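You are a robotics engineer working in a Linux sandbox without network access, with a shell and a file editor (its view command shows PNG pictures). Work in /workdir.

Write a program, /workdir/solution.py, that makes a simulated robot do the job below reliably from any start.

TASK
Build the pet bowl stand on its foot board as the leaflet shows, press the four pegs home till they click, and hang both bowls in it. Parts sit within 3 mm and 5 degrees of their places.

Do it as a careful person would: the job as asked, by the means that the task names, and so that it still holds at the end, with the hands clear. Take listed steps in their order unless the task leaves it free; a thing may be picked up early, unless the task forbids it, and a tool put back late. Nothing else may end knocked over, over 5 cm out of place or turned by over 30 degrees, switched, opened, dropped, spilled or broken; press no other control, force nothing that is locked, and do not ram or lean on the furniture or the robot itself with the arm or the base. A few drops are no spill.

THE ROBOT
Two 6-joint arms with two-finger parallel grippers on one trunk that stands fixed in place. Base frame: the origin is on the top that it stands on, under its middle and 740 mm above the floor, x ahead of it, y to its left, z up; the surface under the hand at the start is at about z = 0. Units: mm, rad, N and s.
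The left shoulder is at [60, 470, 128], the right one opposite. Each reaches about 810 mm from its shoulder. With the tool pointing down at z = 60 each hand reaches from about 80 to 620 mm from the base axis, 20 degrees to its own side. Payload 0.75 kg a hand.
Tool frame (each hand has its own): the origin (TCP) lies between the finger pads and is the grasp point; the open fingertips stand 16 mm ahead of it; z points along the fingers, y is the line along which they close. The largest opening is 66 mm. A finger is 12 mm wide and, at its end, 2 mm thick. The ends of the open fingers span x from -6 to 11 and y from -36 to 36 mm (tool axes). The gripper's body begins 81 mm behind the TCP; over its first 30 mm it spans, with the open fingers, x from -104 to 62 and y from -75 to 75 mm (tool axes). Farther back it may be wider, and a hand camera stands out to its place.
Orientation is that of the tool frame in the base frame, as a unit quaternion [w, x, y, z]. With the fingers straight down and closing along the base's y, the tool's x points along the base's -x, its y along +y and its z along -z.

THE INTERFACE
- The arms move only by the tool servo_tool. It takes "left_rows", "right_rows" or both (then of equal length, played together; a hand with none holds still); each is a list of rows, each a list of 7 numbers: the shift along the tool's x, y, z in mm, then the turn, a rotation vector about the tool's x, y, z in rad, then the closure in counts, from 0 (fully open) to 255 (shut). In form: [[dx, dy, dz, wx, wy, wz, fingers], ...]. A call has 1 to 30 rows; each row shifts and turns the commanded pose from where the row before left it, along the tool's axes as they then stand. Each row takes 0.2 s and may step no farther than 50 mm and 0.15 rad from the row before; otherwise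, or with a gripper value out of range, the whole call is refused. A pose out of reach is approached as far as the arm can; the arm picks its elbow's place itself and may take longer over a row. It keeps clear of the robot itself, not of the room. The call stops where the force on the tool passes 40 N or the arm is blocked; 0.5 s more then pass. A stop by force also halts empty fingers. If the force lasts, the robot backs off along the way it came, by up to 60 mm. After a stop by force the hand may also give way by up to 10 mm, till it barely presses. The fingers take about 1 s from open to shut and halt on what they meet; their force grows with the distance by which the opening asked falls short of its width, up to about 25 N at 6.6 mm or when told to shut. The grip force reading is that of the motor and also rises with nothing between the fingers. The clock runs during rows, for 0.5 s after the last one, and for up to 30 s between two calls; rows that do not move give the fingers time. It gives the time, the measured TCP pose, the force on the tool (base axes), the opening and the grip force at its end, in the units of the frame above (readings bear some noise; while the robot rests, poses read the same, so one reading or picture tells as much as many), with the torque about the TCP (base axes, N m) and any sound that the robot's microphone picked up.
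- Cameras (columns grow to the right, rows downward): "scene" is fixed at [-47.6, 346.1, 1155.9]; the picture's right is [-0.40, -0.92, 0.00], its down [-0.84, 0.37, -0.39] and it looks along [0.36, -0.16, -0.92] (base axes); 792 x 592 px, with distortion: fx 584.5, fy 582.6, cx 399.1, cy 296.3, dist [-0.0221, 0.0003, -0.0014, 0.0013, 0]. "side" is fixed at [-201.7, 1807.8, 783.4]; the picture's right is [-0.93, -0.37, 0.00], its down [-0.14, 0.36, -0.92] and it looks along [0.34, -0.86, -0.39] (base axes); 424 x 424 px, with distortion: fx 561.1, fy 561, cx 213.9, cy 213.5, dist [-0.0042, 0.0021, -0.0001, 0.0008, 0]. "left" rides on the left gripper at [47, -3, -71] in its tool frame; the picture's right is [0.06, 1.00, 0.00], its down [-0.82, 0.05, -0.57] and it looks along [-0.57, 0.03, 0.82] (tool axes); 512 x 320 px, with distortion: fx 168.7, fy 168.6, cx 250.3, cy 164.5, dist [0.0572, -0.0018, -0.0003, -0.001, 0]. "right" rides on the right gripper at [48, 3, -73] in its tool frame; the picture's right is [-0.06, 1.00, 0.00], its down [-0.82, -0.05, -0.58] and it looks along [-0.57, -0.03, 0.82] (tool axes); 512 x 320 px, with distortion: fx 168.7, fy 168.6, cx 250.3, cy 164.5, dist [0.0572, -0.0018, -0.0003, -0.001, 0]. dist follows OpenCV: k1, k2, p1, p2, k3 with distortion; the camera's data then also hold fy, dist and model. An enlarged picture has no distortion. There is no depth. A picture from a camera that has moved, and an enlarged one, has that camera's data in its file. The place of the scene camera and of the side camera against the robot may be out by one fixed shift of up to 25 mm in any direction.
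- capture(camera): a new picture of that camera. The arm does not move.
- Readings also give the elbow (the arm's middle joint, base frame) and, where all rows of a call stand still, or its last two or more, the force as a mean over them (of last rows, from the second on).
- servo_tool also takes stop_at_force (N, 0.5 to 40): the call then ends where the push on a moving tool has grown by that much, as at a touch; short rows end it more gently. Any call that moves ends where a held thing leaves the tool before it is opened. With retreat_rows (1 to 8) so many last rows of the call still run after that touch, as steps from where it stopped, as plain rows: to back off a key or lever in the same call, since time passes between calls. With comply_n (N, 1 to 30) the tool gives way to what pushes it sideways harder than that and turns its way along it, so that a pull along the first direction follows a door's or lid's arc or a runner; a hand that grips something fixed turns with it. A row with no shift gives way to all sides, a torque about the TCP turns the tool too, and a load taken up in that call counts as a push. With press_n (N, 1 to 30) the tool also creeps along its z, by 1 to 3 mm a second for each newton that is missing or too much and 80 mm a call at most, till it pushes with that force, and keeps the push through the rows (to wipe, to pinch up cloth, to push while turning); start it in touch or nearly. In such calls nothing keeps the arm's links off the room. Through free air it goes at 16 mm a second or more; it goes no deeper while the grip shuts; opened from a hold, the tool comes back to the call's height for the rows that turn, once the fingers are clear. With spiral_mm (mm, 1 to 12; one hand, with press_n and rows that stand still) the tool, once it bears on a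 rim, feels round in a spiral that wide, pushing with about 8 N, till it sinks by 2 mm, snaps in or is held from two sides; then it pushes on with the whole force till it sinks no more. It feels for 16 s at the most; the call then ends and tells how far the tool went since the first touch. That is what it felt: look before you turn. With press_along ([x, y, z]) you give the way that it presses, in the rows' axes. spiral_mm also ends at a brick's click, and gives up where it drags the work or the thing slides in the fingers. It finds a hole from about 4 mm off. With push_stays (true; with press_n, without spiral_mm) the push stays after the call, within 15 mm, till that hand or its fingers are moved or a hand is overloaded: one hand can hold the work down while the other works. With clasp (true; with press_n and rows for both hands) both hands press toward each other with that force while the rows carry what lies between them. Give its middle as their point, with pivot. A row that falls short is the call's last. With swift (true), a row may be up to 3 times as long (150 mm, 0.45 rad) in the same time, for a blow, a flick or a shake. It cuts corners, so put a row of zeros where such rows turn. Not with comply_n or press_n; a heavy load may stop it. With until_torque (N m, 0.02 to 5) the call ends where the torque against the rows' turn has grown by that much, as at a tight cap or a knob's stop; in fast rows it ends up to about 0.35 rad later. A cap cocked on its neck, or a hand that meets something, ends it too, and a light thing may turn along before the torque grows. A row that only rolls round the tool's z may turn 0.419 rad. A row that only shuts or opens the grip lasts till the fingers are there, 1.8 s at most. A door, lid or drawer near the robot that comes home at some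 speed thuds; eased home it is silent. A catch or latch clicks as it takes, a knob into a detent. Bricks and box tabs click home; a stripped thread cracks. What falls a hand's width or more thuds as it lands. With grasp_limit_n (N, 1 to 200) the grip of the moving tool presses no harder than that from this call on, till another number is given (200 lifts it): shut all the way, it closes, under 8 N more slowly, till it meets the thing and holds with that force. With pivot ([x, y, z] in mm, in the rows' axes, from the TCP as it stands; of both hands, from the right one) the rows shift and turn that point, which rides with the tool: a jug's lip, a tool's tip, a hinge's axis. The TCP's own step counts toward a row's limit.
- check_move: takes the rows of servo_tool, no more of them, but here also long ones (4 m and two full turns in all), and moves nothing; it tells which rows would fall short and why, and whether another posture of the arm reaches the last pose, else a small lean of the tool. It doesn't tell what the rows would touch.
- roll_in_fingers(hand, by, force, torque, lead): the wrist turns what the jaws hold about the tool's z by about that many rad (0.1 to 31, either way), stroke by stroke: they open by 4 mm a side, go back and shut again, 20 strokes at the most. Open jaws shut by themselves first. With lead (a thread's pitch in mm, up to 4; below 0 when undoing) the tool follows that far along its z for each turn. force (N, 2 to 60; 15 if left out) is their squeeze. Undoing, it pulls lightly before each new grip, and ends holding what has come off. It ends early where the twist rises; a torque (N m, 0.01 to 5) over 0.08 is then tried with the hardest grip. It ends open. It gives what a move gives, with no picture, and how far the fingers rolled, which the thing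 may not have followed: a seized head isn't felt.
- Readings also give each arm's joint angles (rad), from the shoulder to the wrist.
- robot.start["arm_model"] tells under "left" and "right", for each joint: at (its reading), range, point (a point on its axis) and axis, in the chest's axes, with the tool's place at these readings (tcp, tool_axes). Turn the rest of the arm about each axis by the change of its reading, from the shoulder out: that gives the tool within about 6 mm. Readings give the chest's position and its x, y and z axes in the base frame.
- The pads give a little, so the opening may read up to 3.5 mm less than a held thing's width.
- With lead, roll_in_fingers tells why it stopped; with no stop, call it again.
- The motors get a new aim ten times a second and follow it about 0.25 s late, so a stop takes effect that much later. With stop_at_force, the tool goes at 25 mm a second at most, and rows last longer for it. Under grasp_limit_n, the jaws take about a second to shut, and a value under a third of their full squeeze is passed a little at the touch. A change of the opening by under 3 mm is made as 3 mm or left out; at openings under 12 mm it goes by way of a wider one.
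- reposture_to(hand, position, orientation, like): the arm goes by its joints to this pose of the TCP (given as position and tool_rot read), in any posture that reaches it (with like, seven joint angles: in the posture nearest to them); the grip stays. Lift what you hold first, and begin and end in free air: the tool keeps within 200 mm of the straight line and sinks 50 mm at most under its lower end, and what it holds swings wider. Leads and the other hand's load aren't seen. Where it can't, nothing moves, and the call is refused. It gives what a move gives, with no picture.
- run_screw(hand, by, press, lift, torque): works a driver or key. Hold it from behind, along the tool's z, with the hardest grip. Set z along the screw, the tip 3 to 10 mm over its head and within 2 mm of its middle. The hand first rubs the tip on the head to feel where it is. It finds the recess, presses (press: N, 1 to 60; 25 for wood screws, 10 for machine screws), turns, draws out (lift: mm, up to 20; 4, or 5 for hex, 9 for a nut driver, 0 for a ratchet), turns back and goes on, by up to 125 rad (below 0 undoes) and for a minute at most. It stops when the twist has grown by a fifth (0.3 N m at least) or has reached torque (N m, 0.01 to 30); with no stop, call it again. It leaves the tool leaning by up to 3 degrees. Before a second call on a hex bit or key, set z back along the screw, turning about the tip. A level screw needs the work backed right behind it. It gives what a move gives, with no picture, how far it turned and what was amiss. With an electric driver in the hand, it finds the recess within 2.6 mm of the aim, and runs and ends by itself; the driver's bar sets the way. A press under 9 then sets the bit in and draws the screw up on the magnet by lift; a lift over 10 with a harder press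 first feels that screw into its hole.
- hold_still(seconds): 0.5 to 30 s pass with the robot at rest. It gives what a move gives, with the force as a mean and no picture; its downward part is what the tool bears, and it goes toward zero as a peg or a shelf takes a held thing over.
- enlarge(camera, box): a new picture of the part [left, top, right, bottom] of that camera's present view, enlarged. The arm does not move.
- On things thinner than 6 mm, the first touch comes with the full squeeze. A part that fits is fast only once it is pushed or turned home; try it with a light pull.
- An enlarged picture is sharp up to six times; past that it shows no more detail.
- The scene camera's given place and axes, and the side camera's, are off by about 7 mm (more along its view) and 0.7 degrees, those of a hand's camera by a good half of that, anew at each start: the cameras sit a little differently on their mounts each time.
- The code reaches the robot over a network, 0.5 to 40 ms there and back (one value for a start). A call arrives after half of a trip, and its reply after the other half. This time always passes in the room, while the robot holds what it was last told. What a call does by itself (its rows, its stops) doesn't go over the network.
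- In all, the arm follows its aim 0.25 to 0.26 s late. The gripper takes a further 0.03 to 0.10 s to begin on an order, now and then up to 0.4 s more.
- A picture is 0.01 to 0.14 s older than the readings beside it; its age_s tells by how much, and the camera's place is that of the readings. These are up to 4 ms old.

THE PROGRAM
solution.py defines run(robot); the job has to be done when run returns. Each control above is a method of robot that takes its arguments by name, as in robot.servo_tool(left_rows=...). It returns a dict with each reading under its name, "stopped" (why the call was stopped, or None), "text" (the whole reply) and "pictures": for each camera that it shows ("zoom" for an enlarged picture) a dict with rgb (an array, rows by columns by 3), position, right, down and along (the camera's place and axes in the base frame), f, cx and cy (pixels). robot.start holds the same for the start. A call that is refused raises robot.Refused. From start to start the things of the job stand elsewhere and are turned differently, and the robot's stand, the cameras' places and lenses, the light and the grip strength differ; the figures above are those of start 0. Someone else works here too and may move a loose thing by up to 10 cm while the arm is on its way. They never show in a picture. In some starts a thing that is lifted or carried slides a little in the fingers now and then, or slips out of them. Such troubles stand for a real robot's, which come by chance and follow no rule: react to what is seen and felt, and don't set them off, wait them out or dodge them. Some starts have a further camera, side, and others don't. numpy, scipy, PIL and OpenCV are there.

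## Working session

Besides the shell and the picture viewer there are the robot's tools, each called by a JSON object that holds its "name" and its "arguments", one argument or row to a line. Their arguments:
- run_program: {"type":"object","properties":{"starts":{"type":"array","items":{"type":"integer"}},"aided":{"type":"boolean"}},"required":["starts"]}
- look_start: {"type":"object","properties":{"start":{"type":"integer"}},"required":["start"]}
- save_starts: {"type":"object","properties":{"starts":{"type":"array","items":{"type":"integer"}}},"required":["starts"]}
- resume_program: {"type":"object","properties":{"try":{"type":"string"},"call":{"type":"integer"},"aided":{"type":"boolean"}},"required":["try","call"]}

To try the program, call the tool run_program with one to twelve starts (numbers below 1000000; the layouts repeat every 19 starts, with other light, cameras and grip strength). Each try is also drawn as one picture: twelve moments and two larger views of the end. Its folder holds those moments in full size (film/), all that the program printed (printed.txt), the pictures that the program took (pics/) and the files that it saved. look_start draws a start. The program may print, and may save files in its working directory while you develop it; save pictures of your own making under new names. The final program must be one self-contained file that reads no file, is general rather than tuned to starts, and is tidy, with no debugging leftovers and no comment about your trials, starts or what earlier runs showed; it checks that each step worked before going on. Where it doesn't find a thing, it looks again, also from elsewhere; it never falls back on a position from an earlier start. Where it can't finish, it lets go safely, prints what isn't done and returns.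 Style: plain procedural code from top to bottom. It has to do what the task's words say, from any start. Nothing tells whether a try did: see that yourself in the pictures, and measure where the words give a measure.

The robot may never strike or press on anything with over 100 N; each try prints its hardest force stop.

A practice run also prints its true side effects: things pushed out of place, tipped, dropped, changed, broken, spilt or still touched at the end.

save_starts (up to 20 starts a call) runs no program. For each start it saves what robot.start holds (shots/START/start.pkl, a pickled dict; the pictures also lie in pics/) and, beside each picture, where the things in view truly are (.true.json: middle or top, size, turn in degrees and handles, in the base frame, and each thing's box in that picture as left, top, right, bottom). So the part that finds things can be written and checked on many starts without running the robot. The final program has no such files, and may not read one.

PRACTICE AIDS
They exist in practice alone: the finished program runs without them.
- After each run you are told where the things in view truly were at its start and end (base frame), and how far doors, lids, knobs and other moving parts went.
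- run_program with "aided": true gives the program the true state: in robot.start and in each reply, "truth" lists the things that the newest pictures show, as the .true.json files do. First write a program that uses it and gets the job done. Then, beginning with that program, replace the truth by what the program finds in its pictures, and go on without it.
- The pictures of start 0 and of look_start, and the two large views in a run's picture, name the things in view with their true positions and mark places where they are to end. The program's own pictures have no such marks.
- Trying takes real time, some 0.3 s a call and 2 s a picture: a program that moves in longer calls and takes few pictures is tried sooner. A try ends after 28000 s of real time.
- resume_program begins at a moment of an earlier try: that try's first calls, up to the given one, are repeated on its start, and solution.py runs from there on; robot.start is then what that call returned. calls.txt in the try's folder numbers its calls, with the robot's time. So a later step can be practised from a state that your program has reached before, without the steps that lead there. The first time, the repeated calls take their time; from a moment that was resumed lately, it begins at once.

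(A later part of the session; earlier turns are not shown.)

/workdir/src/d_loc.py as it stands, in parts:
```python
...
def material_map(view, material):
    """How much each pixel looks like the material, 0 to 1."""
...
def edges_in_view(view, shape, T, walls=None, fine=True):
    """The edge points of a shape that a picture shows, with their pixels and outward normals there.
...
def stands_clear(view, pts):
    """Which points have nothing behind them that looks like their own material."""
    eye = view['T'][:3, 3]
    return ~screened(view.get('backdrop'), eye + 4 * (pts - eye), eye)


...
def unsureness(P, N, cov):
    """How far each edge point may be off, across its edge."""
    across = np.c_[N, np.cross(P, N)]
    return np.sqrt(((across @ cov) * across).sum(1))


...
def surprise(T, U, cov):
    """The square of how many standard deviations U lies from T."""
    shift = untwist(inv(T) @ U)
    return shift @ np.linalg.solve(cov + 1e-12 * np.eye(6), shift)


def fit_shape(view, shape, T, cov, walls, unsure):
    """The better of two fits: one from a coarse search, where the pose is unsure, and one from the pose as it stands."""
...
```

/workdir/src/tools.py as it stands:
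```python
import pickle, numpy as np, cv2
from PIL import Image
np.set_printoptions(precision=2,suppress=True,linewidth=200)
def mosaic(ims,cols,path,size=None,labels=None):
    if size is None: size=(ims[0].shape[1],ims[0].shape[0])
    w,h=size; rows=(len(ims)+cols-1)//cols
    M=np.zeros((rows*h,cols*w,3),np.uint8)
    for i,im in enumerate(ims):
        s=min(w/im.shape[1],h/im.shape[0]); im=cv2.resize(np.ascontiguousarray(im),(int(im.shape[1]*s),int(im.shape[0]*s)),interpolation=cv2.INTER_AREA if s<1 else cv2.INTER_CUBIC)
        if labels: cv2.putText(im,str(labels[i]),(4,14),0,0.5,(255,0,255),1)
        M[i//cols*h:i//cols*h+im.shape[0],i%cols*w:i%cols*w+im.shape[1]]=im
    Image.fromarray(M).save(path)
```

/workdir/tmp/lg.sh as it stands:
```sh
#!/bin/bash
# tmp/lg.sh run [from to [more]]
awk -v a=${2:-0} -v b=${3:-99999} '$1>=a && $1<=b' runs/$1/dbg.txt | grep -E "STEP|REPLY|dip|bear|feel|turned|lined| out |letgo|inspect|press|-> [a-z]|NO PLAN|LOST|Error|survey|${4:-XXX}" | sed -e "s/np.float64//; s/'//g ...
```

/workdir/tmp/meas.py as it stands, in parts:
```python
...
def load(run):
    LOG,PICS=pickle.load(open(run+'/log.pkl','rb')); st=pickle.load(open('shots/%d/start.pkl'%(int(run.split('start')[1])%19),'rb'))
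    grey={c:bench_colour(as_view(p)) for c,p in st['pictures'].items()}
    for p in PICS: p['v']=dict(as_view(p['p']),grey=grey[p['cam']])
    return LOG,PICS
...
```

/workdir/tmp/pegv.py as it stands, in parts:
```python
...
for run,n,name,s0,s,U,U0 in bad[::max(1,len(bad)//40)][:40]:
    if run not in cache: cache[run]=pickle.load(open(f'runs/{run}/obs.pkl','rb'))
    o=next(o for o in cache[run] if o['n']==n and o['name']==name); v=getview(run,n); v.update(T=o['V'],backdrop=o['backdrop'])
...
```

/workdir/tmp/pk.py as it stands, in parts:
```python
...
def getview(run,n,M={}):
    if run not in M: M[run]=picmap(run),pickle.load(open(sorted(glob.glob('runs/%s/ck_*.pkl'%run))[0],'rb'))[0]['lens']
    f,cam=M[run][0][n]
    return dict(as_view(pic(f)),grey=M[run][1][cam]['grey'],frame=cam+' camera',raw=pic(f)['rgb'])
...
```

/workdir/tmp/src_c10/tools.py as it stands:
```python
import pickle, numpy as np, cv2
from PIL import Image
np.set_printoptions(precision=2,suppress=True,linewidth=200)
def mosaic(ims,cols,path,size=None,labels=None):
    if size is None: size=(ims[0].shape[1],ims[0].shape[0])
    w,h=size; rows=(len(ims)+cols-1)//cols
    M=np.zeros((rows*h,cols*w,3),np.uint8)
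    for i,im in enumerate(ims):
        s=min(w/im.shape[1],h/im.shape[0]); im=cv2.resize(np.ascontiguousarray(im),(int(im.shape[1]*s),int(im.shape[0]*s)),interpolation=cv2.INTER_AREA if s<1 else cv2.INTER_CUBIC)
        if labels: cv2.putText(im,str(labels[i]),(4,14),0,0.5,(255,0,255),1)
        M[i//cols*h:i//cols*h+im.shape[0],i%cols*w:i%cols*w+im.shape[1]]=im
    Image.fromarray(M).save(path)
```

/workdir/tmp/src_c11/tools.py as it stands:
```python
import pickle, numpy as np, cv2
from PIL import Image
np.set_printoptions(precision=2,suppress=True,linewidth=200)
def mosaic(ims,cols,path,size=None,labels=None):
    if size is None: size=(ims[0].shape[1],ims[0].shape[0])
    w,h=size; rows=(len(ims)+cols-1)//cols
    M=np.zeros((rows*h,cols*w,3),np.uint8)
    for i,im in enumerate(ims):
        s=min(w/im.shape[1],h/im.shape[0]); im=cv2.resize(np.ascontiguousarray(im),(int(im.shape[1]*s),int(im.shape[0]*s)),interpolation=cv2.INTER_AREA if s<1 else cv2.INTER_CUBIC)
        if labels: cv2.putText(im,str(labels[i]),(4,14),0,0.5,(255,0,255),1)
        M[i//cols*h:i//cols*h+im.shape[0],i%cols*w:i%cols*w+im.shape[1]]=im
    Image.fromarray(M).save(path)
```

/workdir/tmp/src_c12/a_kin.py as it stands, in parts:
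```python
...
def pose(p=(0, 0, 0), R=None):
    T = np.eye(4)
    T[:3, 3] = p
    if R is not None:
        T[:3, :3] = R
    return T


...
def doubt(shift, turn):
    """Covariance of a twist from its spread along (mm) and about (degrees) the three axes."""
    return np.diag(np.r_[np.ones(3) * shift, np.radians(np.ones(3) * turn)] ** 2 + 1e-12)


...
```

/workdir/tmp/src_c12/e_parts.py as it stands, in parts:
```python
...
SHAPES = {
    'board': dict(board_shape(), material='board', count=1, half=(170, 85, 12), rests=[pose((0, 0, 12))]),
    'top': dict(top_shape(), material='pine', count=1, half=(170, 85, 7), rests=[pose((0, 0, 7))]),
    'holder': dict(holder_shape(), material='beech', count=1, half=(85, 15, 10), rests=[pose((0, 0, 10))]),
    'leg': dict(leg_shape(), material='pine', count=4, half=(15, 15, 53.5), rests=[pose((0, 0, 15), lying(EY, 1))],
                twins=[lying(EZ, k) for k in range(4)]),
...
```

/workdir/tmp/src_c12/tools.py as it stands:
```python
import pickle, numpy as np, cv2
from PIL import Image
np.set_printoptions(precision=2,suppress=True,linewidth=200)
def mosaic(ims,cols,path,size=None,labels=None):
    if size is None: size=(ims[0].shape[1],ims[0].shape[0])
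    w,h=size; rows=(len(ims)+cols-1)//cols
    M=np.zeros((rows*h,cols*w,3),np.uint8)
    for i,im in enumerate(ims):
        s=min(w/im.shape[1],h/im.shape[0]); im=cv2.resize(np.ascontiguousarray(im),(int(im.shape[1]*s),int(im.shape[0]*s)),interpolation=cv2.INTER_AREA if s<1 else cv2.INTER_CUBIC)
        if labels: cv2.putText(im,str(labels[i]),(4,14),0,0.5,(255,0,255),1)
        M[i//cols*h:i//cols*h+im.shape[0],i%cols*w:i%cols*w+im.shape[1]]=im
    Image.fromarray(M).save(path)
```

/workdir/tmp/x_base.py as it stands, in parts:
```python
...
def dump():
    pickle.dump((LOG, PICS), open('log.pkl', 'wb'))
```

```bash
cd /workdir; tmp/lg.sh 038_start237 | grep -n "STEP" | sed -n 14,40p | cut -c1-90
```

```text
63:261 321 STEP pass right [(right, 68), (left, 41)] 1.2 cpu 1
64:275 342 STEP place left 3 57.0 [(left, 68)] 0.0 cpu 0
73:308 373 STEP pick left long rail 2 32 [(left, 0)] 0.3 cpu 1
74:322 391 STEP place left 5 41.2 [(left, 152)] 0.0 cpu 0
85:372 428 STEP pick left long rail 1 42 [(left, 40)] 0.6 cpu 0
86:384 446 STEP place left 6 41.0 [(left, 152)] 0.3 cpu 0
97:429 479 STEP pick left end rail 2 42 [(left, 0)] -0.0 cpu 0
98:440 499 STEP place left 8 40.8 [(left, 60)] 0.0 cpu 0
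109:479 526 STEP pick left end rail 1 42 [(left, 0)] -0.0 cpu 0
110:490 541 STEP place left 7 40.8 [(left, 60)] 0.0 cpu 0
121:518 568 STEP pick right cross rail 42 [(right, 0), (left, 0)] 0.8 cpu 1
122:534 588 STEP put down right 40.8 [(right, 60), (left, 0)] 0.8 cpu 0
125:542 600 STEP pick left cross rail 42 [(left, 0)] -0.0 cpu 0
126:553 618 STEP place left 9 40.8 [(left, 60)] 0.0 cpu 0
141:611 674 STEP pick left top 55.5 [(left, 0)] 0.0 cpu 0
147:635 709 STEP pick left top 55.5 [(left, 7)] -0.0 cpu 0
148:646 727 STEP place left 10 53.4 [(left, 14)] 0.0 cpu 0
153:668 750 STEP pick left peg 1 46 [(left, 2)] -0.0 cpu 0
154:679 765 STEP place left 13 44.6 [(left, 13)] -0.1 cpu 0
170:729 806 STEP pick left peg 2 46 [(left, 2)] -0.0 cpu 0
171:740 822 STEP place left 14 44.4 [(left, 13)] -0.1 cpu 0
186:788 861 STEP pick left peg 3 46 [(left, 4)] 1.2 cpu 1
187:799 881 STEP place left 11 44.6 [(left, 13)] 0.9 cpu 0
206:866 942 STEP pick left peg 4 36 [(left, 9), (left, 4)] 2.5 cpu 3
207:876 959 STEP put down left 44.6 [(left, 13), (left, 4)] 2.1 cpu 3
210:884 972 STEP pick left peg 4 46 [(left, 4)] 1.3 cpu 1
211:893 985 STEP place left 12 44.6 [(left, 13)] 0.9 cpu 0
```

```bash
cd /workdir && grep -E "obs .*bowl|not there|enter . bowl|STEP pick .* bowl" runs/038_start232/dbg.txt | awk '$1>1000' | sed 's/  */ /g' | cut -c1-140 | head -50
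```

```text
1020 1134 obs right bowl 2 False 0.65 [ 0.6 -1.1 -1.7 -0.1 0. 0. ] prior [0.8 0.8 0.8 0.2 0.2 1. ]
1027 1142 obs right bowl 2 True 1.00 [ 0.6 -1.2 -1.3 -0.1 -0.1 0. ] prior [0.8 0.8 0.8 0.2 0.2 1. ]
1029 1149 obs right bowl 2 False 0.33 [ 0.2 -0.2 -0.6 0. 0. 0. ] prior [0.5 0.6 0.8 0.2 0.2 1. ]
1031 1151 obs right bowl 2 False 0.26 [ 0. -0.2 -0.4 0. 0. 0. ] prior [0.5 0.5 0.8 0.2 0.2 1. ]
1033 1152 obs right bowl 2 False 0.23 [ 0.1 -0.1 -0.5 0. 0. 0. ] prior [0.5 0.5 0.8 0.2 0.2 1. ]
1038 1157 obs right bowl 2 False 0.54 [ 0.1 -0.4 -0.6 -0.1 -0. 0. ] prior [0.7 0.6 0.8 0.2 0.2 1. ]
1100 1215 STEP pick right bowl 1 37 [('right', 5)] -0.1 cpu 1
1103 1221 obs right bowl 1 False 0.35 [-1.2 -0.2 -0.1 0.5 -0. 0.1] prior [0.8 0.8 0.8 0.2 0.2 1. ]
1103 1221 obs right bowl 1 False 0.54 [ 2.3 1.9 -6.1 -0.9 -1.2 0.1] prior [12. 12. 2.2 2. 2. 8.1]
1103 1221 close_in right bowl 1 . 37 -> not there 
1103 1221 pick . -> not there 
1108 1227 obs scene bowl 2 True 0.73 [ 0.3 -0.7 0.5 -0.1 -0. 0. ] prior [0.1 0.1 0.2 0.1 0.1 1. ]
1108 1227 obs scene bowl 1 True 0.83 [ 0. 0. 0.2 -0.1 0.1 -0. ] prior [1. 1. 0.2 0.1 0.1 1. ]
1108 1227 enter . bowl . . -> bowl 1 
1108 1227 STEP pick right bowl 2 37 [('right', 5)] -0.1 cpu 1
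1111 1238 obs right bowl 2 False 0.52 [-0.7 -0.5 -1.3 -0. 0.1 0. ] prior [0.8 0.8 0.8 0.2 0.2 1. ]
1111 1238 obs right bowl 2 False 0.49 [ 1. 1.1 -3.8 0.2 5.1 -0.2] prior [12. 12. 2.2 2. 2. 8.1]
1111 1238 close_in right bowl 2 . 37 -> not there 
1111 1238 pick . -> not there 
1116 1243 obs scene bowl 1 True 0.85 [ 0. 0. 0.2 -0.1 0.1 -0. ] prior [0.2 0.2 0.2 0.1 0.1 1. ]
1116 1243 obs scene bowl 2 True 0.79 [ 0. 0. 0.4 -0.2 -0. -0. ] prior [1. 1. 0.3 0.1 0.1 1. ]
1116 1243 enter . bowl . . -> bowl 2 
1116 1243 STEP pick right bowl 1 37 [('right', 0)] -0.1 cpu 1
1119 1255 obs right bowl 1 False 0.51 [-0.3 0.2 -0.6 -0. 0.1 -0. ] prior [0.8 0.9 0.8 0.2 0.2 1. ]
1119 1255 obs right bowl 1 False 0.44 [-7.9 -6.9 -6. 3. 1.2 -0. ] prior [12. 12. 2.2 2. 2. 8.1]
1119 1255 close_in right bowl 1 . 37 -> not there 
1119 1255 pick . -> not there 
1124 1261 obs scene bowl 2 True 0.75 [-0. 0.1 0.4 -0.1 -0. -0. ] prior [0.2 0.2 0.3 0.1 0.1 1. ]
1124 1261 obs scene bowl 1 True 0.84 [ 0. 0. 0.2 -0.1 0.1 -0. ] prior [1. 1. 0.2 0.1 0.1 1. ]
1124 1261 enter . bowl . . -> bowl 1 
1124 1261 STEP pick right bowl 2 37 [('right', 0)] 0.0 cpu 1
1127 1272 obs right bowl 2 False 0.30 [ 1.1 0.3 -0.3 0.3 0. -0.1] prior [0.8 0.8 0.8 0.2 0.2 1. ]
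1127 1272 obs right bowl 2 False 0.50 [-9.3 -0.7 -9.9 1.5 -2.9 0. ] prior [12. 12. 2.2 2. 2. 8.1]
1127 1272 close_in right bowl 2 . 37 -> not there 
1127 1272 pick . -> not there 
1132 1278 obs scene bowl 1 True 0.85 [ 0. 0. 0.2 -0.1 0.1 -0. ] prior [0.2 0.2 0.2 0.1 0.1 1. ]
1132 1278 obs scene bowl 2 True 0.74 [ 0. 0. 0.4 -0.1 -0. -0. ] prior [1. 1. 0.3 0.1 0.1 1. ]
1132 1278 enter . bowl . . -> bowl 2 
1132 1278 STEP pick right bowl 2 37 [('right', 6)] 0.1 cpu 1
1135 1290 obs right bowl 2 True 0.63 [-0.8 -0.6 -1.1 -0.2 0.2 0.1] prior [0.9 0.8 0.8 0.2 0.2 1. ]
1137 1291 obs right bowl 2 True 0.62 [-0.2 0.3 -0.5 -0.1 0.1 0. ] prior [0.4 0.4 0.4 0.2 0.2 1. ]
1139 1293 obs right bowl 2 False 0.57 [ 0.1 0. 0.1 -0. 0. -0. ] prior [0.4 0.4 0.3 0.1 0.2 1. ]
1139 1293 obs right bowl 2 False 0.60 [ 4. 2.6 -1.6 0.9 -0.2 0. ] prior [3. 3. 3. 3. 3. 3.2]
1143 1297 obs right bowl 2 False 0.39 [ 0. -0.8 2.3 1.6 0.2 0.2] prior [2.6 1.2 2.4 2.2 2.5 1.8]
1143 1297 obs right bowl 2 False 0.40 [16.5 9.6 -2.5 3. 6.5 3.2] prior [ 9.9 4.5 12.1 12.1 10.4 6.9]
1145 1302 obs right bowl 2 False 0.58 [-0.5 -1. 1.7 -0.6 -1.8 0. ] prior [1.5 3.1 3.2 3.1 2.8 2.2]
1145 1302 obs right bowl 2 False 0.56 [-0.5 -1.1 1.6 -0.6 -1.9 0.4] prior [ 4.8 10. 12.3 11.3 11.6 7. ]
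1149 1306 obs right bowl 2 False 0.46 [ 0.7 0.5 1.6 -0.8 -1.5 0.3] prior [1.5 3.1 3.2 3.1 2.8 2.2]
1149 1306 obs scene bowl 2 False 0.57 [-1.2 0.3 3.4 -1. -2.1 0.2] prior [1.5 3.2 3.3 3.1 2.8 2.2]
1149 1306 obs left bowl 2 False 0.62 [-0.9 0.8 0.8 -0.6 -2.1 0.5] prior [1.5 3.2 3.3 3.1 2.8 2.2]
```

```bash
cd /workdir && python3 tmp/fv.py 038 232:1103 232:1111 232:1119 232:1127 232:1143 232:1149; cat tmp/fv.py; grep -n -A22 "def bowl" src/e_parts.py | head -60
```

```text
exec(open('tmp/pk.py').read())
import sys
ims=[]
for a in sys.argv[2:]:
    r,n=a.split(':'); im=cv2.imread('runs/%s_start%s/dbg/%03d.jpg'%(sys.argv[1],r,int(n))); im=cv2.resize(im,(640,400),interpolation=cv2.INTER_AREA); cv2.putText(im,a,(4,20),0,.7,(0,255,0),2); ims.append(im)
while len(ims)%3: ims.append(ims[0]*0)
cv2.imwrite('tmp/o.png',np.vstack([np.hstack(ims[i:i+3]) for i in range(0,len(ims),3)]))
46:def bowl_shape():
47-    rim = ring_points(EZ * 20.3, 63.5, (0, 165), step=3) + ring_points(EZ * 20.5, 54.3, (0, -78), step=3)
48-    return dict(edges=np.array(rim), boxes=[], holes=[], rods=[(48, -20, 18)])
49-
50-
51-def holder_shape():
52-    shape = block_shape([(-85, 85, -15, 15, -10, 10)], step=3)
53-    return with_rings(shape, [ring_points([x, y, 10], 4.4, (0, -90)) for x, y in HOLDER_HOLES])
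54-
55-
56-def board_shape():
57-    return block_shape([(-170, 170, -85, 85, -12, 12)], [(x - 8.5, x + 8.5, y - 8.5, y + 8.5, -6, 13) for x, y in CORNERS], 0.3, 2.5)
58-
59-
60-def finger_shape(width):
61-    """The outline of the two fingers as their hand's camera sees it, in the tool's frame."""
62-    wires = [((14.2, 13.1, -9.3), (9.4, 1.3, 16.1)), ((9.4, 0, 16.1), (-0.7, 0, 16.3)), ((-0.7, 0, 16.3), (-22.9, 6.3, -45))]
63-    rows = []
64-    for side in (1, -1):
65-        for wire in np.add(wires, [0, width / 2, 0]) * [1, side, 1]:
66-            rows += edge_points(*wire[::side], np.zeros(3), np.zeros(3), 0.0, 1.5)[1:-1]
67-    return dict(edges=np.array(rows), boxes=[], holes=[], rods=[], material='finger', half=(15, 40, 20))
68-
```

View /workdir/tmp/o.png

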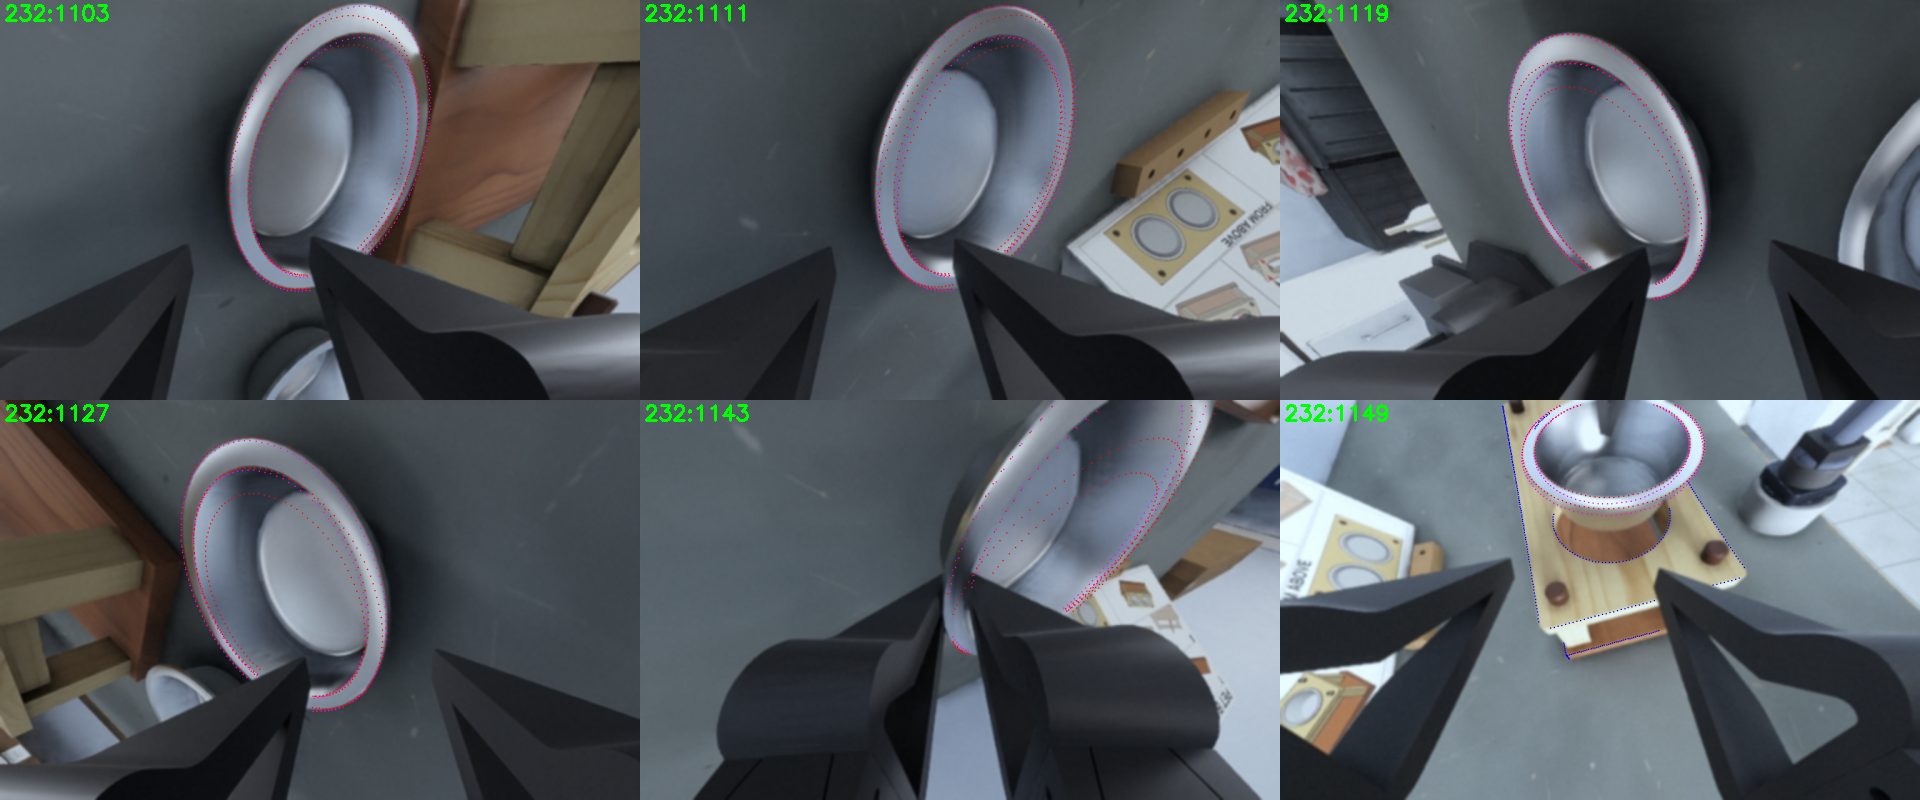

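```bash
cd /workdir && cat > tmp/t.py <<'E'
exec(open('tmp/pk.py').read())
ims=[]
for run,n in (('038_start232',1103),('038_start232',1119),('038_start232',1127),('038_start232',1143),('038_start232',1149),('038_start232',1108)):
    v=getview(run,n); m=material_map(v,'steel')
    a=cv2.resize(np.hstack([v['rgb'].clip(0,255)[...,::-1],np.repeat(m[...,None]*255,3,2)]).astype(np.uint8),(900,281)); ims.append(a); print(v['grey'],SHAPES['bowl']['material'])
cv2.imwrite('tmp/o.png',np.vstack([np.hstack(ims[i:i+2]) for i in range(0,6,2)]))
E
python3 tmp/t.py; sed -n 1,45p src/e_parts.py; sed -n 68,103p src/e_parts.py;  grep -n "def visible_edges" -A32 src/c_fit.py
```

```text
[-0.1  -0.06] steel
[-0.1  -0.06] steel
[-0.1  -0.06] steel
[-0.1  -0.06] steel
[-0.11 -0.06] steel
[-0.03 -0.02] steel


# ---------------------------------------------------------------- the parts (origin in the middle, z up as built)

CORNERS = [(145 * i, 66 * j) for i in (-1, 1) for j in (-1, 1)]
BOWL_HOLES = [(-70, 0), (70, 0)]
HOLDER_HOLES = [(x, 0) for x in (-66, -22, 22, 66)]


def lying(axis, quarters):
    return rot(axis * quarters * np.pi / 2)


def rail_shape(length, body, height, cuts=()):
    h = height / 2
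    return block_shape([(-body / 2, body / 2, -7, 7, -h, h), (-length / 2, length / 2, -4, 4, -h, h)], cuts, 0.9)


def with_rings(shape, rings):
    return dict(shape, edges=np.vstack([shape['edges']] + rings))


def leg_shape():
    shape = block_shape([(-15, 15, -15, 15, -36.7, 53.5), (-8, 8, -8, 8, -53.5, -36.7)],
                        [(7.6, 16, -4.25, 4.25, 25.7, 54), (-4.25, 4.25, 7.6, 16, 25.7, 54)], 0.3, 1.5)
    return with_rings(shape, [ring_points(EZ * 53.5, 4.25, (0, -90))])


def top_shape():
    shape = block_shape([(-170, 170, -85, 85, -7, 7)], bevel=0.6, step=3)
    E = shape['edges']
    holes = [(x, y, 56.5) for x, y in BOWL_HOLES] + [(x, y, 4.75) for x, y in CORNERS]
    shape.update(edges=E[(np.abs(E[:, 0]) < 163) | (np.abs(E[:, 1]) < 78)], holes=holes)
    return with_rings(shape, [ring_points([x, y, 7 * up], r, (90 - 90 * up, -90), 0.2, 3) for x, y, r in holes for up in (1, -1)])


def peg_shape():
    """The peg's gloss mirrors the background along its outline, so it looks a little thinner than it is."""
    rings = (21, 7, (0, 58)), (19, 8.85, (58, 105)), (9, 8.85, (180, 105)), (-19.6, 3.85, (140, 90)), (-21, 2.8, (180, 140))
    rows = [row for z, radius, faces in rings for row in ring_points(EZ * z, radius, faces, step=1.5)]
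    for radius, lo, hi in ((8.85, 9.7, 19), (3.85, -19.3, 8.5)):
        rows += [np.r_[0, 0, z, way * EZ, np.zeros(6), radius] for z in np.arange(lo, hi, 1.3) for way in (1, -1)]
    return dict(edges=np.array(rows), boxes=[], holes=[], rods=[(8.45, 9.2, 18.8), (3.55, -19.6, 9.2)], scale=0.04)




def rail_rests(height):
    return [pose((0, 0, height / 2)), pose((0, 0, 7), lying(EX, 1))]


# rests: the ways it can lie on the bench; twins: turns that look alike from afar; same: turns that change nothing.
HALF_TURNS = [np.eye(3), lying(EZ, 2), lying(EX, 2), lying(EY, 2)]
SHAPES = {
    'board': dict(board_shape(), material='board', count=1, half=(170, 85, 12), rests=[pose((0, 0, 12))]),
    'top': dict(top_shape(), material='pine', count=1, half=(170, 85, 7), rests=[pose((0, 0, 7))]),
    'holder': dict(holder_shape(), material='beech', count=1, half=(85, 15, 10), rests=[pose((0, 0, 10))]),
    'leg': dict(leg_shape(), material='pine', count=4, half=(15, 15, 53.5), rests=[pose((0, 0, 15), lying(EY, 1))],
                twins=[lying(EZ, k) for k in range(4)]),
    'long rail': dict(rail_shape(272.6, 258.6, 28, [(-4.25, 4.25, 2.1, 8, -6, 15)]), material='pine', count=2,
                      half=(136.3, 7, 14), rests=rail_rests(28), twins=HALF_TURNS),
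    'end rail': dict(rail_shape(114.6, 100.6, 28), material='pine', count=2, half=(57.3, 7, 14), rests=rail_rests(28)),
    'cross rail': dict(rail_shape(126.6, 116.6, 20), material='pine', count=1, half=(63.3, 7, 10), rests=rail_rests(20)),
    'peg': dict(peg_shape(), material='peg', count=4, half=(9, 9, 21), rests=[pose((0, 0, 7.3), rot(EY * np.radians(80)))]),
    'bowl': dict(bowl_shape(), material='steel', count=2, half=(63.5, 63.5, 20.5), rests=[pose((0, 0, 20.5))]),
}


def hull_solids(kind):
    x, y, z = SHAPES[kind]['half']
    if kind == 'bowl':
        return [(solid((-47, 47, -21, 21, -z), (-61, 61, -26, 26, z)), turned(EZ, 45 * k)) for k in range(4)]
    if kind == 'peg':
        return [(box(-8.5, 8.5, -8.5, 8.5, 9, z, 6), np.eye(4)), (box(-4, 4, -4, 4, -z, 9, 6), np.eye(4))]
    if kind == 'leg':
        return [(box(-x, x, -y, y, -36.7, z), np.eye(4)), (box(-8, 8, -8, 8, -z, -36.7), np.eye(4))]
    return [(box(-x, x, -y, y, -z, z), np.eye(4))]


HULLS = {kind: hull_solids(kind) for kind in SHAPES}
PEG_HOLES = [box(x - 5.5, x + 5.5, y - 5.5, y + 5.5, 6.5, 7.2) for x, y in CORNERS]
74:def visible_edges(shape, eye, up):
75-    """Point, direction, outward normal, outline flag, level (1 upper, -1 lower) and rounding of the edge points that face the eye."""
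76-    E = shape['edges']
77-    P, D, N1, N2, r = E[:, :3], E[:, 3:6], E[:, 6:9], E[:, 9:12], E[:, 12:]
78-    centre = P - r * (N1 + N2)
79-    ray = eye - centre
80-    dist = np.linalg.norm(ray, axis=1, keepdims=True)
81-    ray = ray / dist
82-    a, b = (ray * N1).sum(1), (ray * N2).sum(1)
83-    rod = ~N1.any(1)
84-    outline = rod | ((r[:, 0] >= 0) & (np.minimum(a, b) < 0.03))
85-    side = np.cross(D, ray)
86-    side /= np.linalg.norm(side, axis=1, keepdims=True) + 1e-9
87-    side *= np.where(rod | ((side * (N1 + N2)).sum(1) > 0), 1, -1)[:, None]
88-    N = np.where(outline[:, None], side, (N1 + N2) * 0.7071)
89-    N[rod] += ray[rod] * (r / dist)[rod]
90-    P = centre + r * N
91-    keep = (rod | np.where(r[:, 0] >= 0, np.maximum(a, b) > 0.03, np.minimum(a, b) > 0.1))
92-    keep &= np.abs((D * ray).sum(1)) < 0.995
93-    keep[keep] = ~hidden(shape, P[keep] + N[keep] * (0.25 + 0.45 * r[keep] * ~rod[keep, None]), eye)
94-    level = ((N1 + N2) @ up * (r[:, 0] >= 0)).round() * (np.abs(D @ up) < 0.3)
95-    return P[keep], D[keep], side[keep], outline[keep], level[keep], r[keep, 0]
96-
97-
98-# ---------------------------------------------------------------- pictures
99-
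100-def as_view(pic):
101-    R = np.column_stack([pic['right'], pic['down'], pic['along']])
102-    u, _, vt = np.linalg.svd(R)
103-    return dict(T=pose(pic['position'], u @ vt), f=np.array([pic['f'], pic.get('fy', pic['f'])]),
104-                c=np.array([pic['cx'], pic['cy']]), dist=pic.get('dist'),
105-                rgb=cv2.GaussianBlur(pic['rgb'].astype(np.float32), (0, 0), 0.7))
106-
```

View /workdir/tmp/o.png

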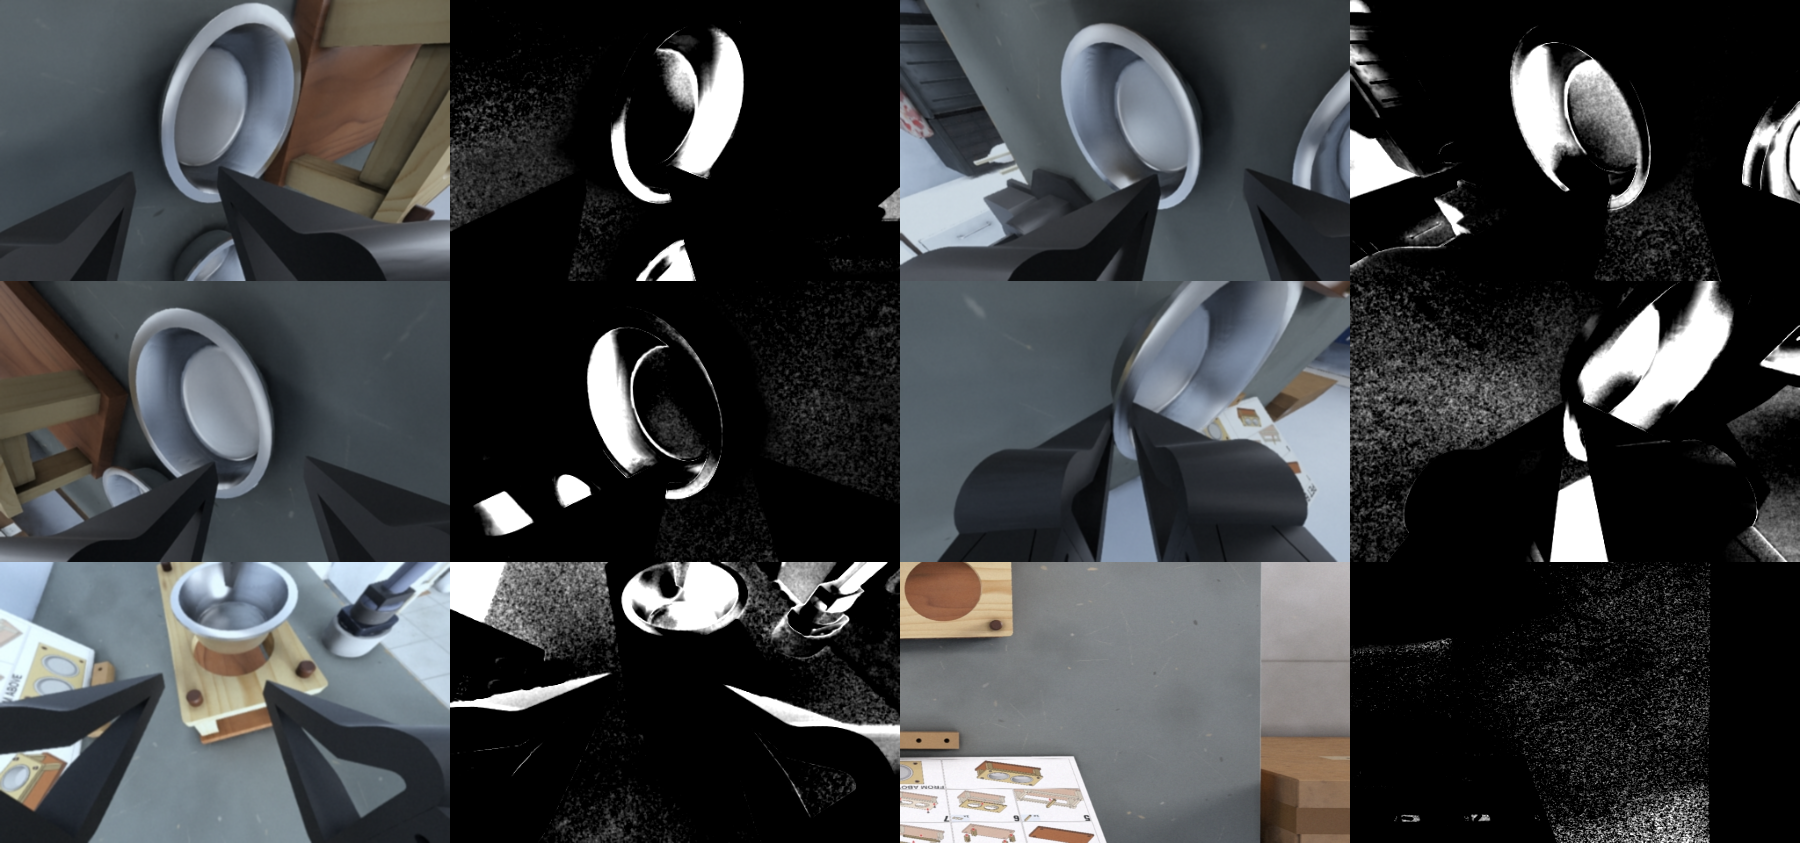

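```bash
cd /workdir && cat src/f_find.py | sed -n 1,125p
```

```text
# ---------------------------------------------------------------- finding the parts from above

BENCH_GRID = np.array(list(itertools.product(range(30, 761, 20), range(-560, 791, 20), [0.0])))


def on_plane(view, uv, z):
    """Where the rays of pixels of an undistorted picture meet a level plane."""
    ray = np.c_[(np.reshape(uv, (-1, 2)) - view['c']) / view['f'], np.ones(np.size(uv) // 2)] @ view['T'][:3, :3].T
    return view['T'][:3, 3] + ray * ((z - view['T'][2, 3]) / ray[:, 2:])


def stitch(tiles):
    """One picture from enlarged ones of the same camera."""
    f = tiles[0]['f']
    corners = np.array([(np.array([[0, 0], t['rgb'].shape[1::-1]]) - t['c']) * f / t['f'] for t in tiles])
    lo, hi = corners[:, 0].min(0), corners[:, 1].max(0)
    size = tuple(int(n) for n in hi - lo)
    rgb, weight = np.zeros(size[::-1] + (3,), np.float32), np.full(size[::-1], 1e-6, np.float32)
    for t in tiles:
        k = f / t['f']
        M = np.c_[np.diag(k), -t['c'] * k - lo]
        w = cv2.distanceTransform(np.pad(np.ones(np.subtract(t['rgb'].shape[:2], 4), np.uint8), 2), cv2.DIST_L1, 3)
        w = cv2.warpAffine(np.minimum(w, 25), M, size)
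        rgb += cv2.warpAffine(t['rgb'], M, size) * w[..., None]
        weight += w
    return dict(tiles[0], c=-lo, rgb=rgb / weight[..., None])


def hull_points(kind, T):
    half = np.array(SHAPES[kind]['half']) + 2
    if kind == 'bowl':
        a = np.linspace(0, 2 * np.pi, 24)
        return apply(T, np.r_[np.c_[np.cos(a), np.sin(a), a * 0 + 1] * half, np.c_[np.cos(a), np.sin(a), a * 0 - 1.4] * half * 0.7])
    return apply(T, np.array(list(itertools.product(np.linspace(-1, 1, 7), (-1, 1), (-1, 1)))) * half)


def paint(mask, view, pts, value):
    """Fills what the hull of the points before the camera covers."""
    ahead = apply(inv(view['T']), pts)
    if (ahead[:, 2] > 20).sum() > 2:
        cv2.fillConvexPoly(mask, cv2.convexHull(pixels(view, ahead[ahead[:, 2] > 20]).round().astype(np.int32)), value)


def edge_support(view, shape, T, walls):
    """How well a picture bears out every edge of a shape, inner ones too."""
    P, N, outline, uv, normal, _, level = edges_in_view(view, shape, T, walls)
    if not len(P):
        return 0.0
    px = view['f'][0] / apply(inv(view['T']) @ T, P)[:, 2]
    offset, strength = find_edges(view, shape['material'], uv, normal, outline, level, (0.7 * px).astype(int) + 2)
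    return ((strength * (np.abs(offset) < np.maximum(0.7 * px, 1.0)[:, None])).max(1).clip(0, 0.3) - 0.1).sum()


def notch_support(view, T, walls):
    """How well a picture bears out a long rail's notch: where that opens, the rail looks unlike the wood on either side."""
    eye, support = view['T'][:3, 3], 0.0
    for normal, spots in ((EZ, [(y, 14) for y in (3.3, 4.5, 5.7)]), (EY, [(7, z) for z in (8, 10, 12)])):
        pts = apply(T, [(x, y, z) for x in (-2, 0, 2, -15, -11, 11, 15) for y, z in spots])
        ray, uv = eye - pts.mean(0), project(view, pts)
        size = 5 * view['f'][0] * (T[:3, :3] @ normal @ ray) / (ray @ ray)
        if size > 2 and in_picture(view, uv).all() and not screened(walls, pts, eye).any():
            tone = np.log(sample(view['rgb'], uv) + 10).reshape(7, 3, 3).mean(1)
            support += min(size, 8) * (min(np.abs(tone[:3].mean(0) - np.median(tone[3:], 0)).max(), 0.5) - 0.17)
    return support


def guesses(view, kind, contour, level):
    """Poses of a part lying on the bench whose outline fits a blob's, with their scores."""
    shape, field = SHAPES[kind], outline_field(view, SHAPES[kind]['material'])
    rim = on_plane(view, contour, 10 + level)
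    step = np.roll(rim, -7, 0) - np.roll(rim, 7, 0)
    yaws = np.radians(np.arange(180))
    votes = np.exp(-(wrap(2 * (np.arctan2(step[:, 1], step[:, 0])[:, None] - yaws)) / 0.12) ** 2).sum(0)
    peaks = (votes >= np.roll(votes, 1)) & (votes > np.roll(votes, -1)) & (votes > 0.35 * votes.max())
    yaws = yaws[peaks][np.argsort(-votes[peaks])[:3]]
    yaws = {'leg': np.r_[yaws, yaws + np.pi], 'peg': np.arange(24) * np.pi / 12, 'bowl': [0.0]}.get(kind, yaws)
    box = cv2.boundingRect(contour)
    pitch = max(2, int(np.sqrt(box[2] * box[3] / 2500)))
    spots = np.stack(np.meshgrid(np.arange(box[0], box[0] + box[2], pitch), np.arange(box[1], box[1] + box[3], pitch)), -1).reshape(-1, 2)
    hull, middle, found = cv2.convexHull(contour), contour[:, 0].mean(0), []
    spots = spots[[cv2.pointPolygonTest(hull, (int(u), int(v)), True) > -pitch for u, v in spots]]
    for rest in shape['rests']:
        for yaw in yaws:
            T = pose(on_plane(view, middle, rest[2, 3] + level)[0], rot(EZ * yaw) @ rest[:3, :3])
            _, uv, bins, weight = outline_points(view, shape, T)
            if len(uv) < 8:
                continue
            at = (spots[:, None] + uv - middle + 0.5).astype(int).clip(0, np.array(field.shape[:0:-1]) - 1)
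            score = 1 / (1 + (field[bins, at[..., 1], at[..., 0]] / (3.0 + 1.5 * pitch)) ** 2) @ weight
            T[:3, 3] = on_plane(view, spots[score.argmax()], T[2, 3])[0]
            found.append((score.max(), kind, rest, T))
    return found


def find_parts(view, kinds, area, level=0.0, loose=0.0):
    """Every part of these kinds (of one material) that a picture from above shows lying at a level, best first."""
    material, found = SHAPES[kinds[0]]['material'], []
    mm = view['T'][2, 3] / view['f'][0]
    least = (1200 if material == 'steel' else 0.8 * min(np.prod(sorted(SHAPES[k]['half'])[::2]) for k in kinds)) / mm ** 2
    mask = cv2.morphologyEx((material_map(view, material) > 0.5).astype(np.uint8) * area, cv2.MORPH_OPEN, np.ones((3, 3), np.uint8))
    for _ in range(40):
        contour = max(cv2.findContours(mask, cv2.RETR_EXTERNAL, cv2.CHAIN_APPROX_NONE)[0], key=cv2.contourArea, default=None)
        if contour is None or cv2.contourArea(contour) < least:
            break
        extent = max(cv2.minAreaRect(contour)[1]) * mm
        tried = [g for k in kinds if 0.7 < extent / max(SHAPES[k]['half']) < 9 for g in guesses(view, k, contour, level)]
        best = None
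        for _, kind, rest, T in sorted((g for g in tried if g[0] > 0.35), key=lambda g: -g[0])[:3]:
            shape = SHAPES[kind]
            cov = spread(T, (3, 3, 1), (0.3, 0.3, 6 if kind == 'peg' else 2)) + loose * spread(T, 25, 1, view['T'])
            U, _, share = refine(view, shape, search(view, shape, T, cov, count=200)[0], T, cov)
            score = outline_match(view, shape, U) + share
            if score > 1.2 and (best is None or score > best['score']):
                best = dict(kind=kind, T=U, seen=inv(view['T']) @ U, rest=pose(EZ * level) @ rest, score=score)
            if score > 1.7:
                break
        before = mask.sum()
        if best is not None:
            paint(mask, view, hull_points(best['kind'], best['T']), 0)
        if before - mask.sum() > 0.5 * least:
            found.append(best)
        else:
            cv2.drawContours(mask, [contour], -1, 0, -1)
```

```bash
cd /workdir && cat tmp/meas.py | head -8; cat > tmp/bowls.py <<'E'
exec(open('tmp/pk.py').read())
import sys
out=[]; rng=np.random.default_rng(0); sh=SHAPES['bowl']
for run in sorted(r[5:] for r in glob.glob('runs/03[78]_*')):
    O=[o for o in pickle.load(open(f'runs/{run}/obs.pkl','rb')) if 'bowl' in o['name'] and o['n']>30]
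    O=[o for i,o in enumerate(O) if o['share']<.75 and i%2==0 or i%6==0]
    for o in O:
        try: v=getview(run,o['n'])
        except KeyError: continue
        if v['frame']!=o['frame'] or abs(v['rgb'].shape[0]-(592 if 'scene' in o['frame'] else 320))>40: continue
        v.update(T=o['V'],backdrop=o['backdrop']); prior=2*o['C']+doubt(.4,.2); res=[]
        a=rng.uniform(0,6.3)
        for T in (o['T'],pose((45*np.cos(a),45*np.sin(a),0))@o['T']):
            P,N,ol,*_=edges_in_view(v,sh,T,o['walls'])
            if ol.sum()<12: res.append((np.nan,T)); continue
            U,post,share=fit_shape(v,sh,T,prior,o['walls'],np.sqrt(np.mean(unsureness(P,N,prior)**2)))
            res.append((share*(surprise(T,U,prior)<30),U))
        out.append((run,o['n'],o['frame'],o['share'],res[0][0],res[1][0],res[0][1],o['U'],o['T'],res[1][1]))
pickle.dump(out,open('tmp/bowls_%s.pkl'%sys.argv[1],'wb'))
a=np.array([o[3:6] for o in out]); print(len(a),'\n',np.nanpercentile(a,[5,10,25,50,90,98],axis=0).T,(a>.62).mean(0))
E
time python3 tmp/bowls.py old 2>&1 | tail -6
```

```text
import sys,time; sys.path.insert(0,'src')
import glob; exec(''.join(open(f).read() for f in sorted(glob.glob('src/[a-w]_*.py'))))
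from tools import *
def draw(view,shape,T,k=1,im=None,walls=None):
    if im is None: im=cv2.resize(view['rgb'].astype(np.uint8),None,fx=k,fy=k,interpolation=cv2.INTER_CUBIC)
    P,N,O,uv,n,_=edges_in_view(view,shape,T,walls)
    for u,o in zip(uv,O):
        x,y=np.round((u+.5)*k-.5).astype(int); im[y:y+1,x:x+1]=(0,0,255) if o else (255,0,0)
399 
 [[0.09 0.42 0.61 0.73 1.   1.  ]
 [0.08 0.41 0.6  0.73 1.   1.  ]
 [0.   0.01 0.04 0.08 0.29 0.48]] [0.73 0.66 0.  ]
real	0m30.977s
user	0m26.197s
sys	0m0.963s
```

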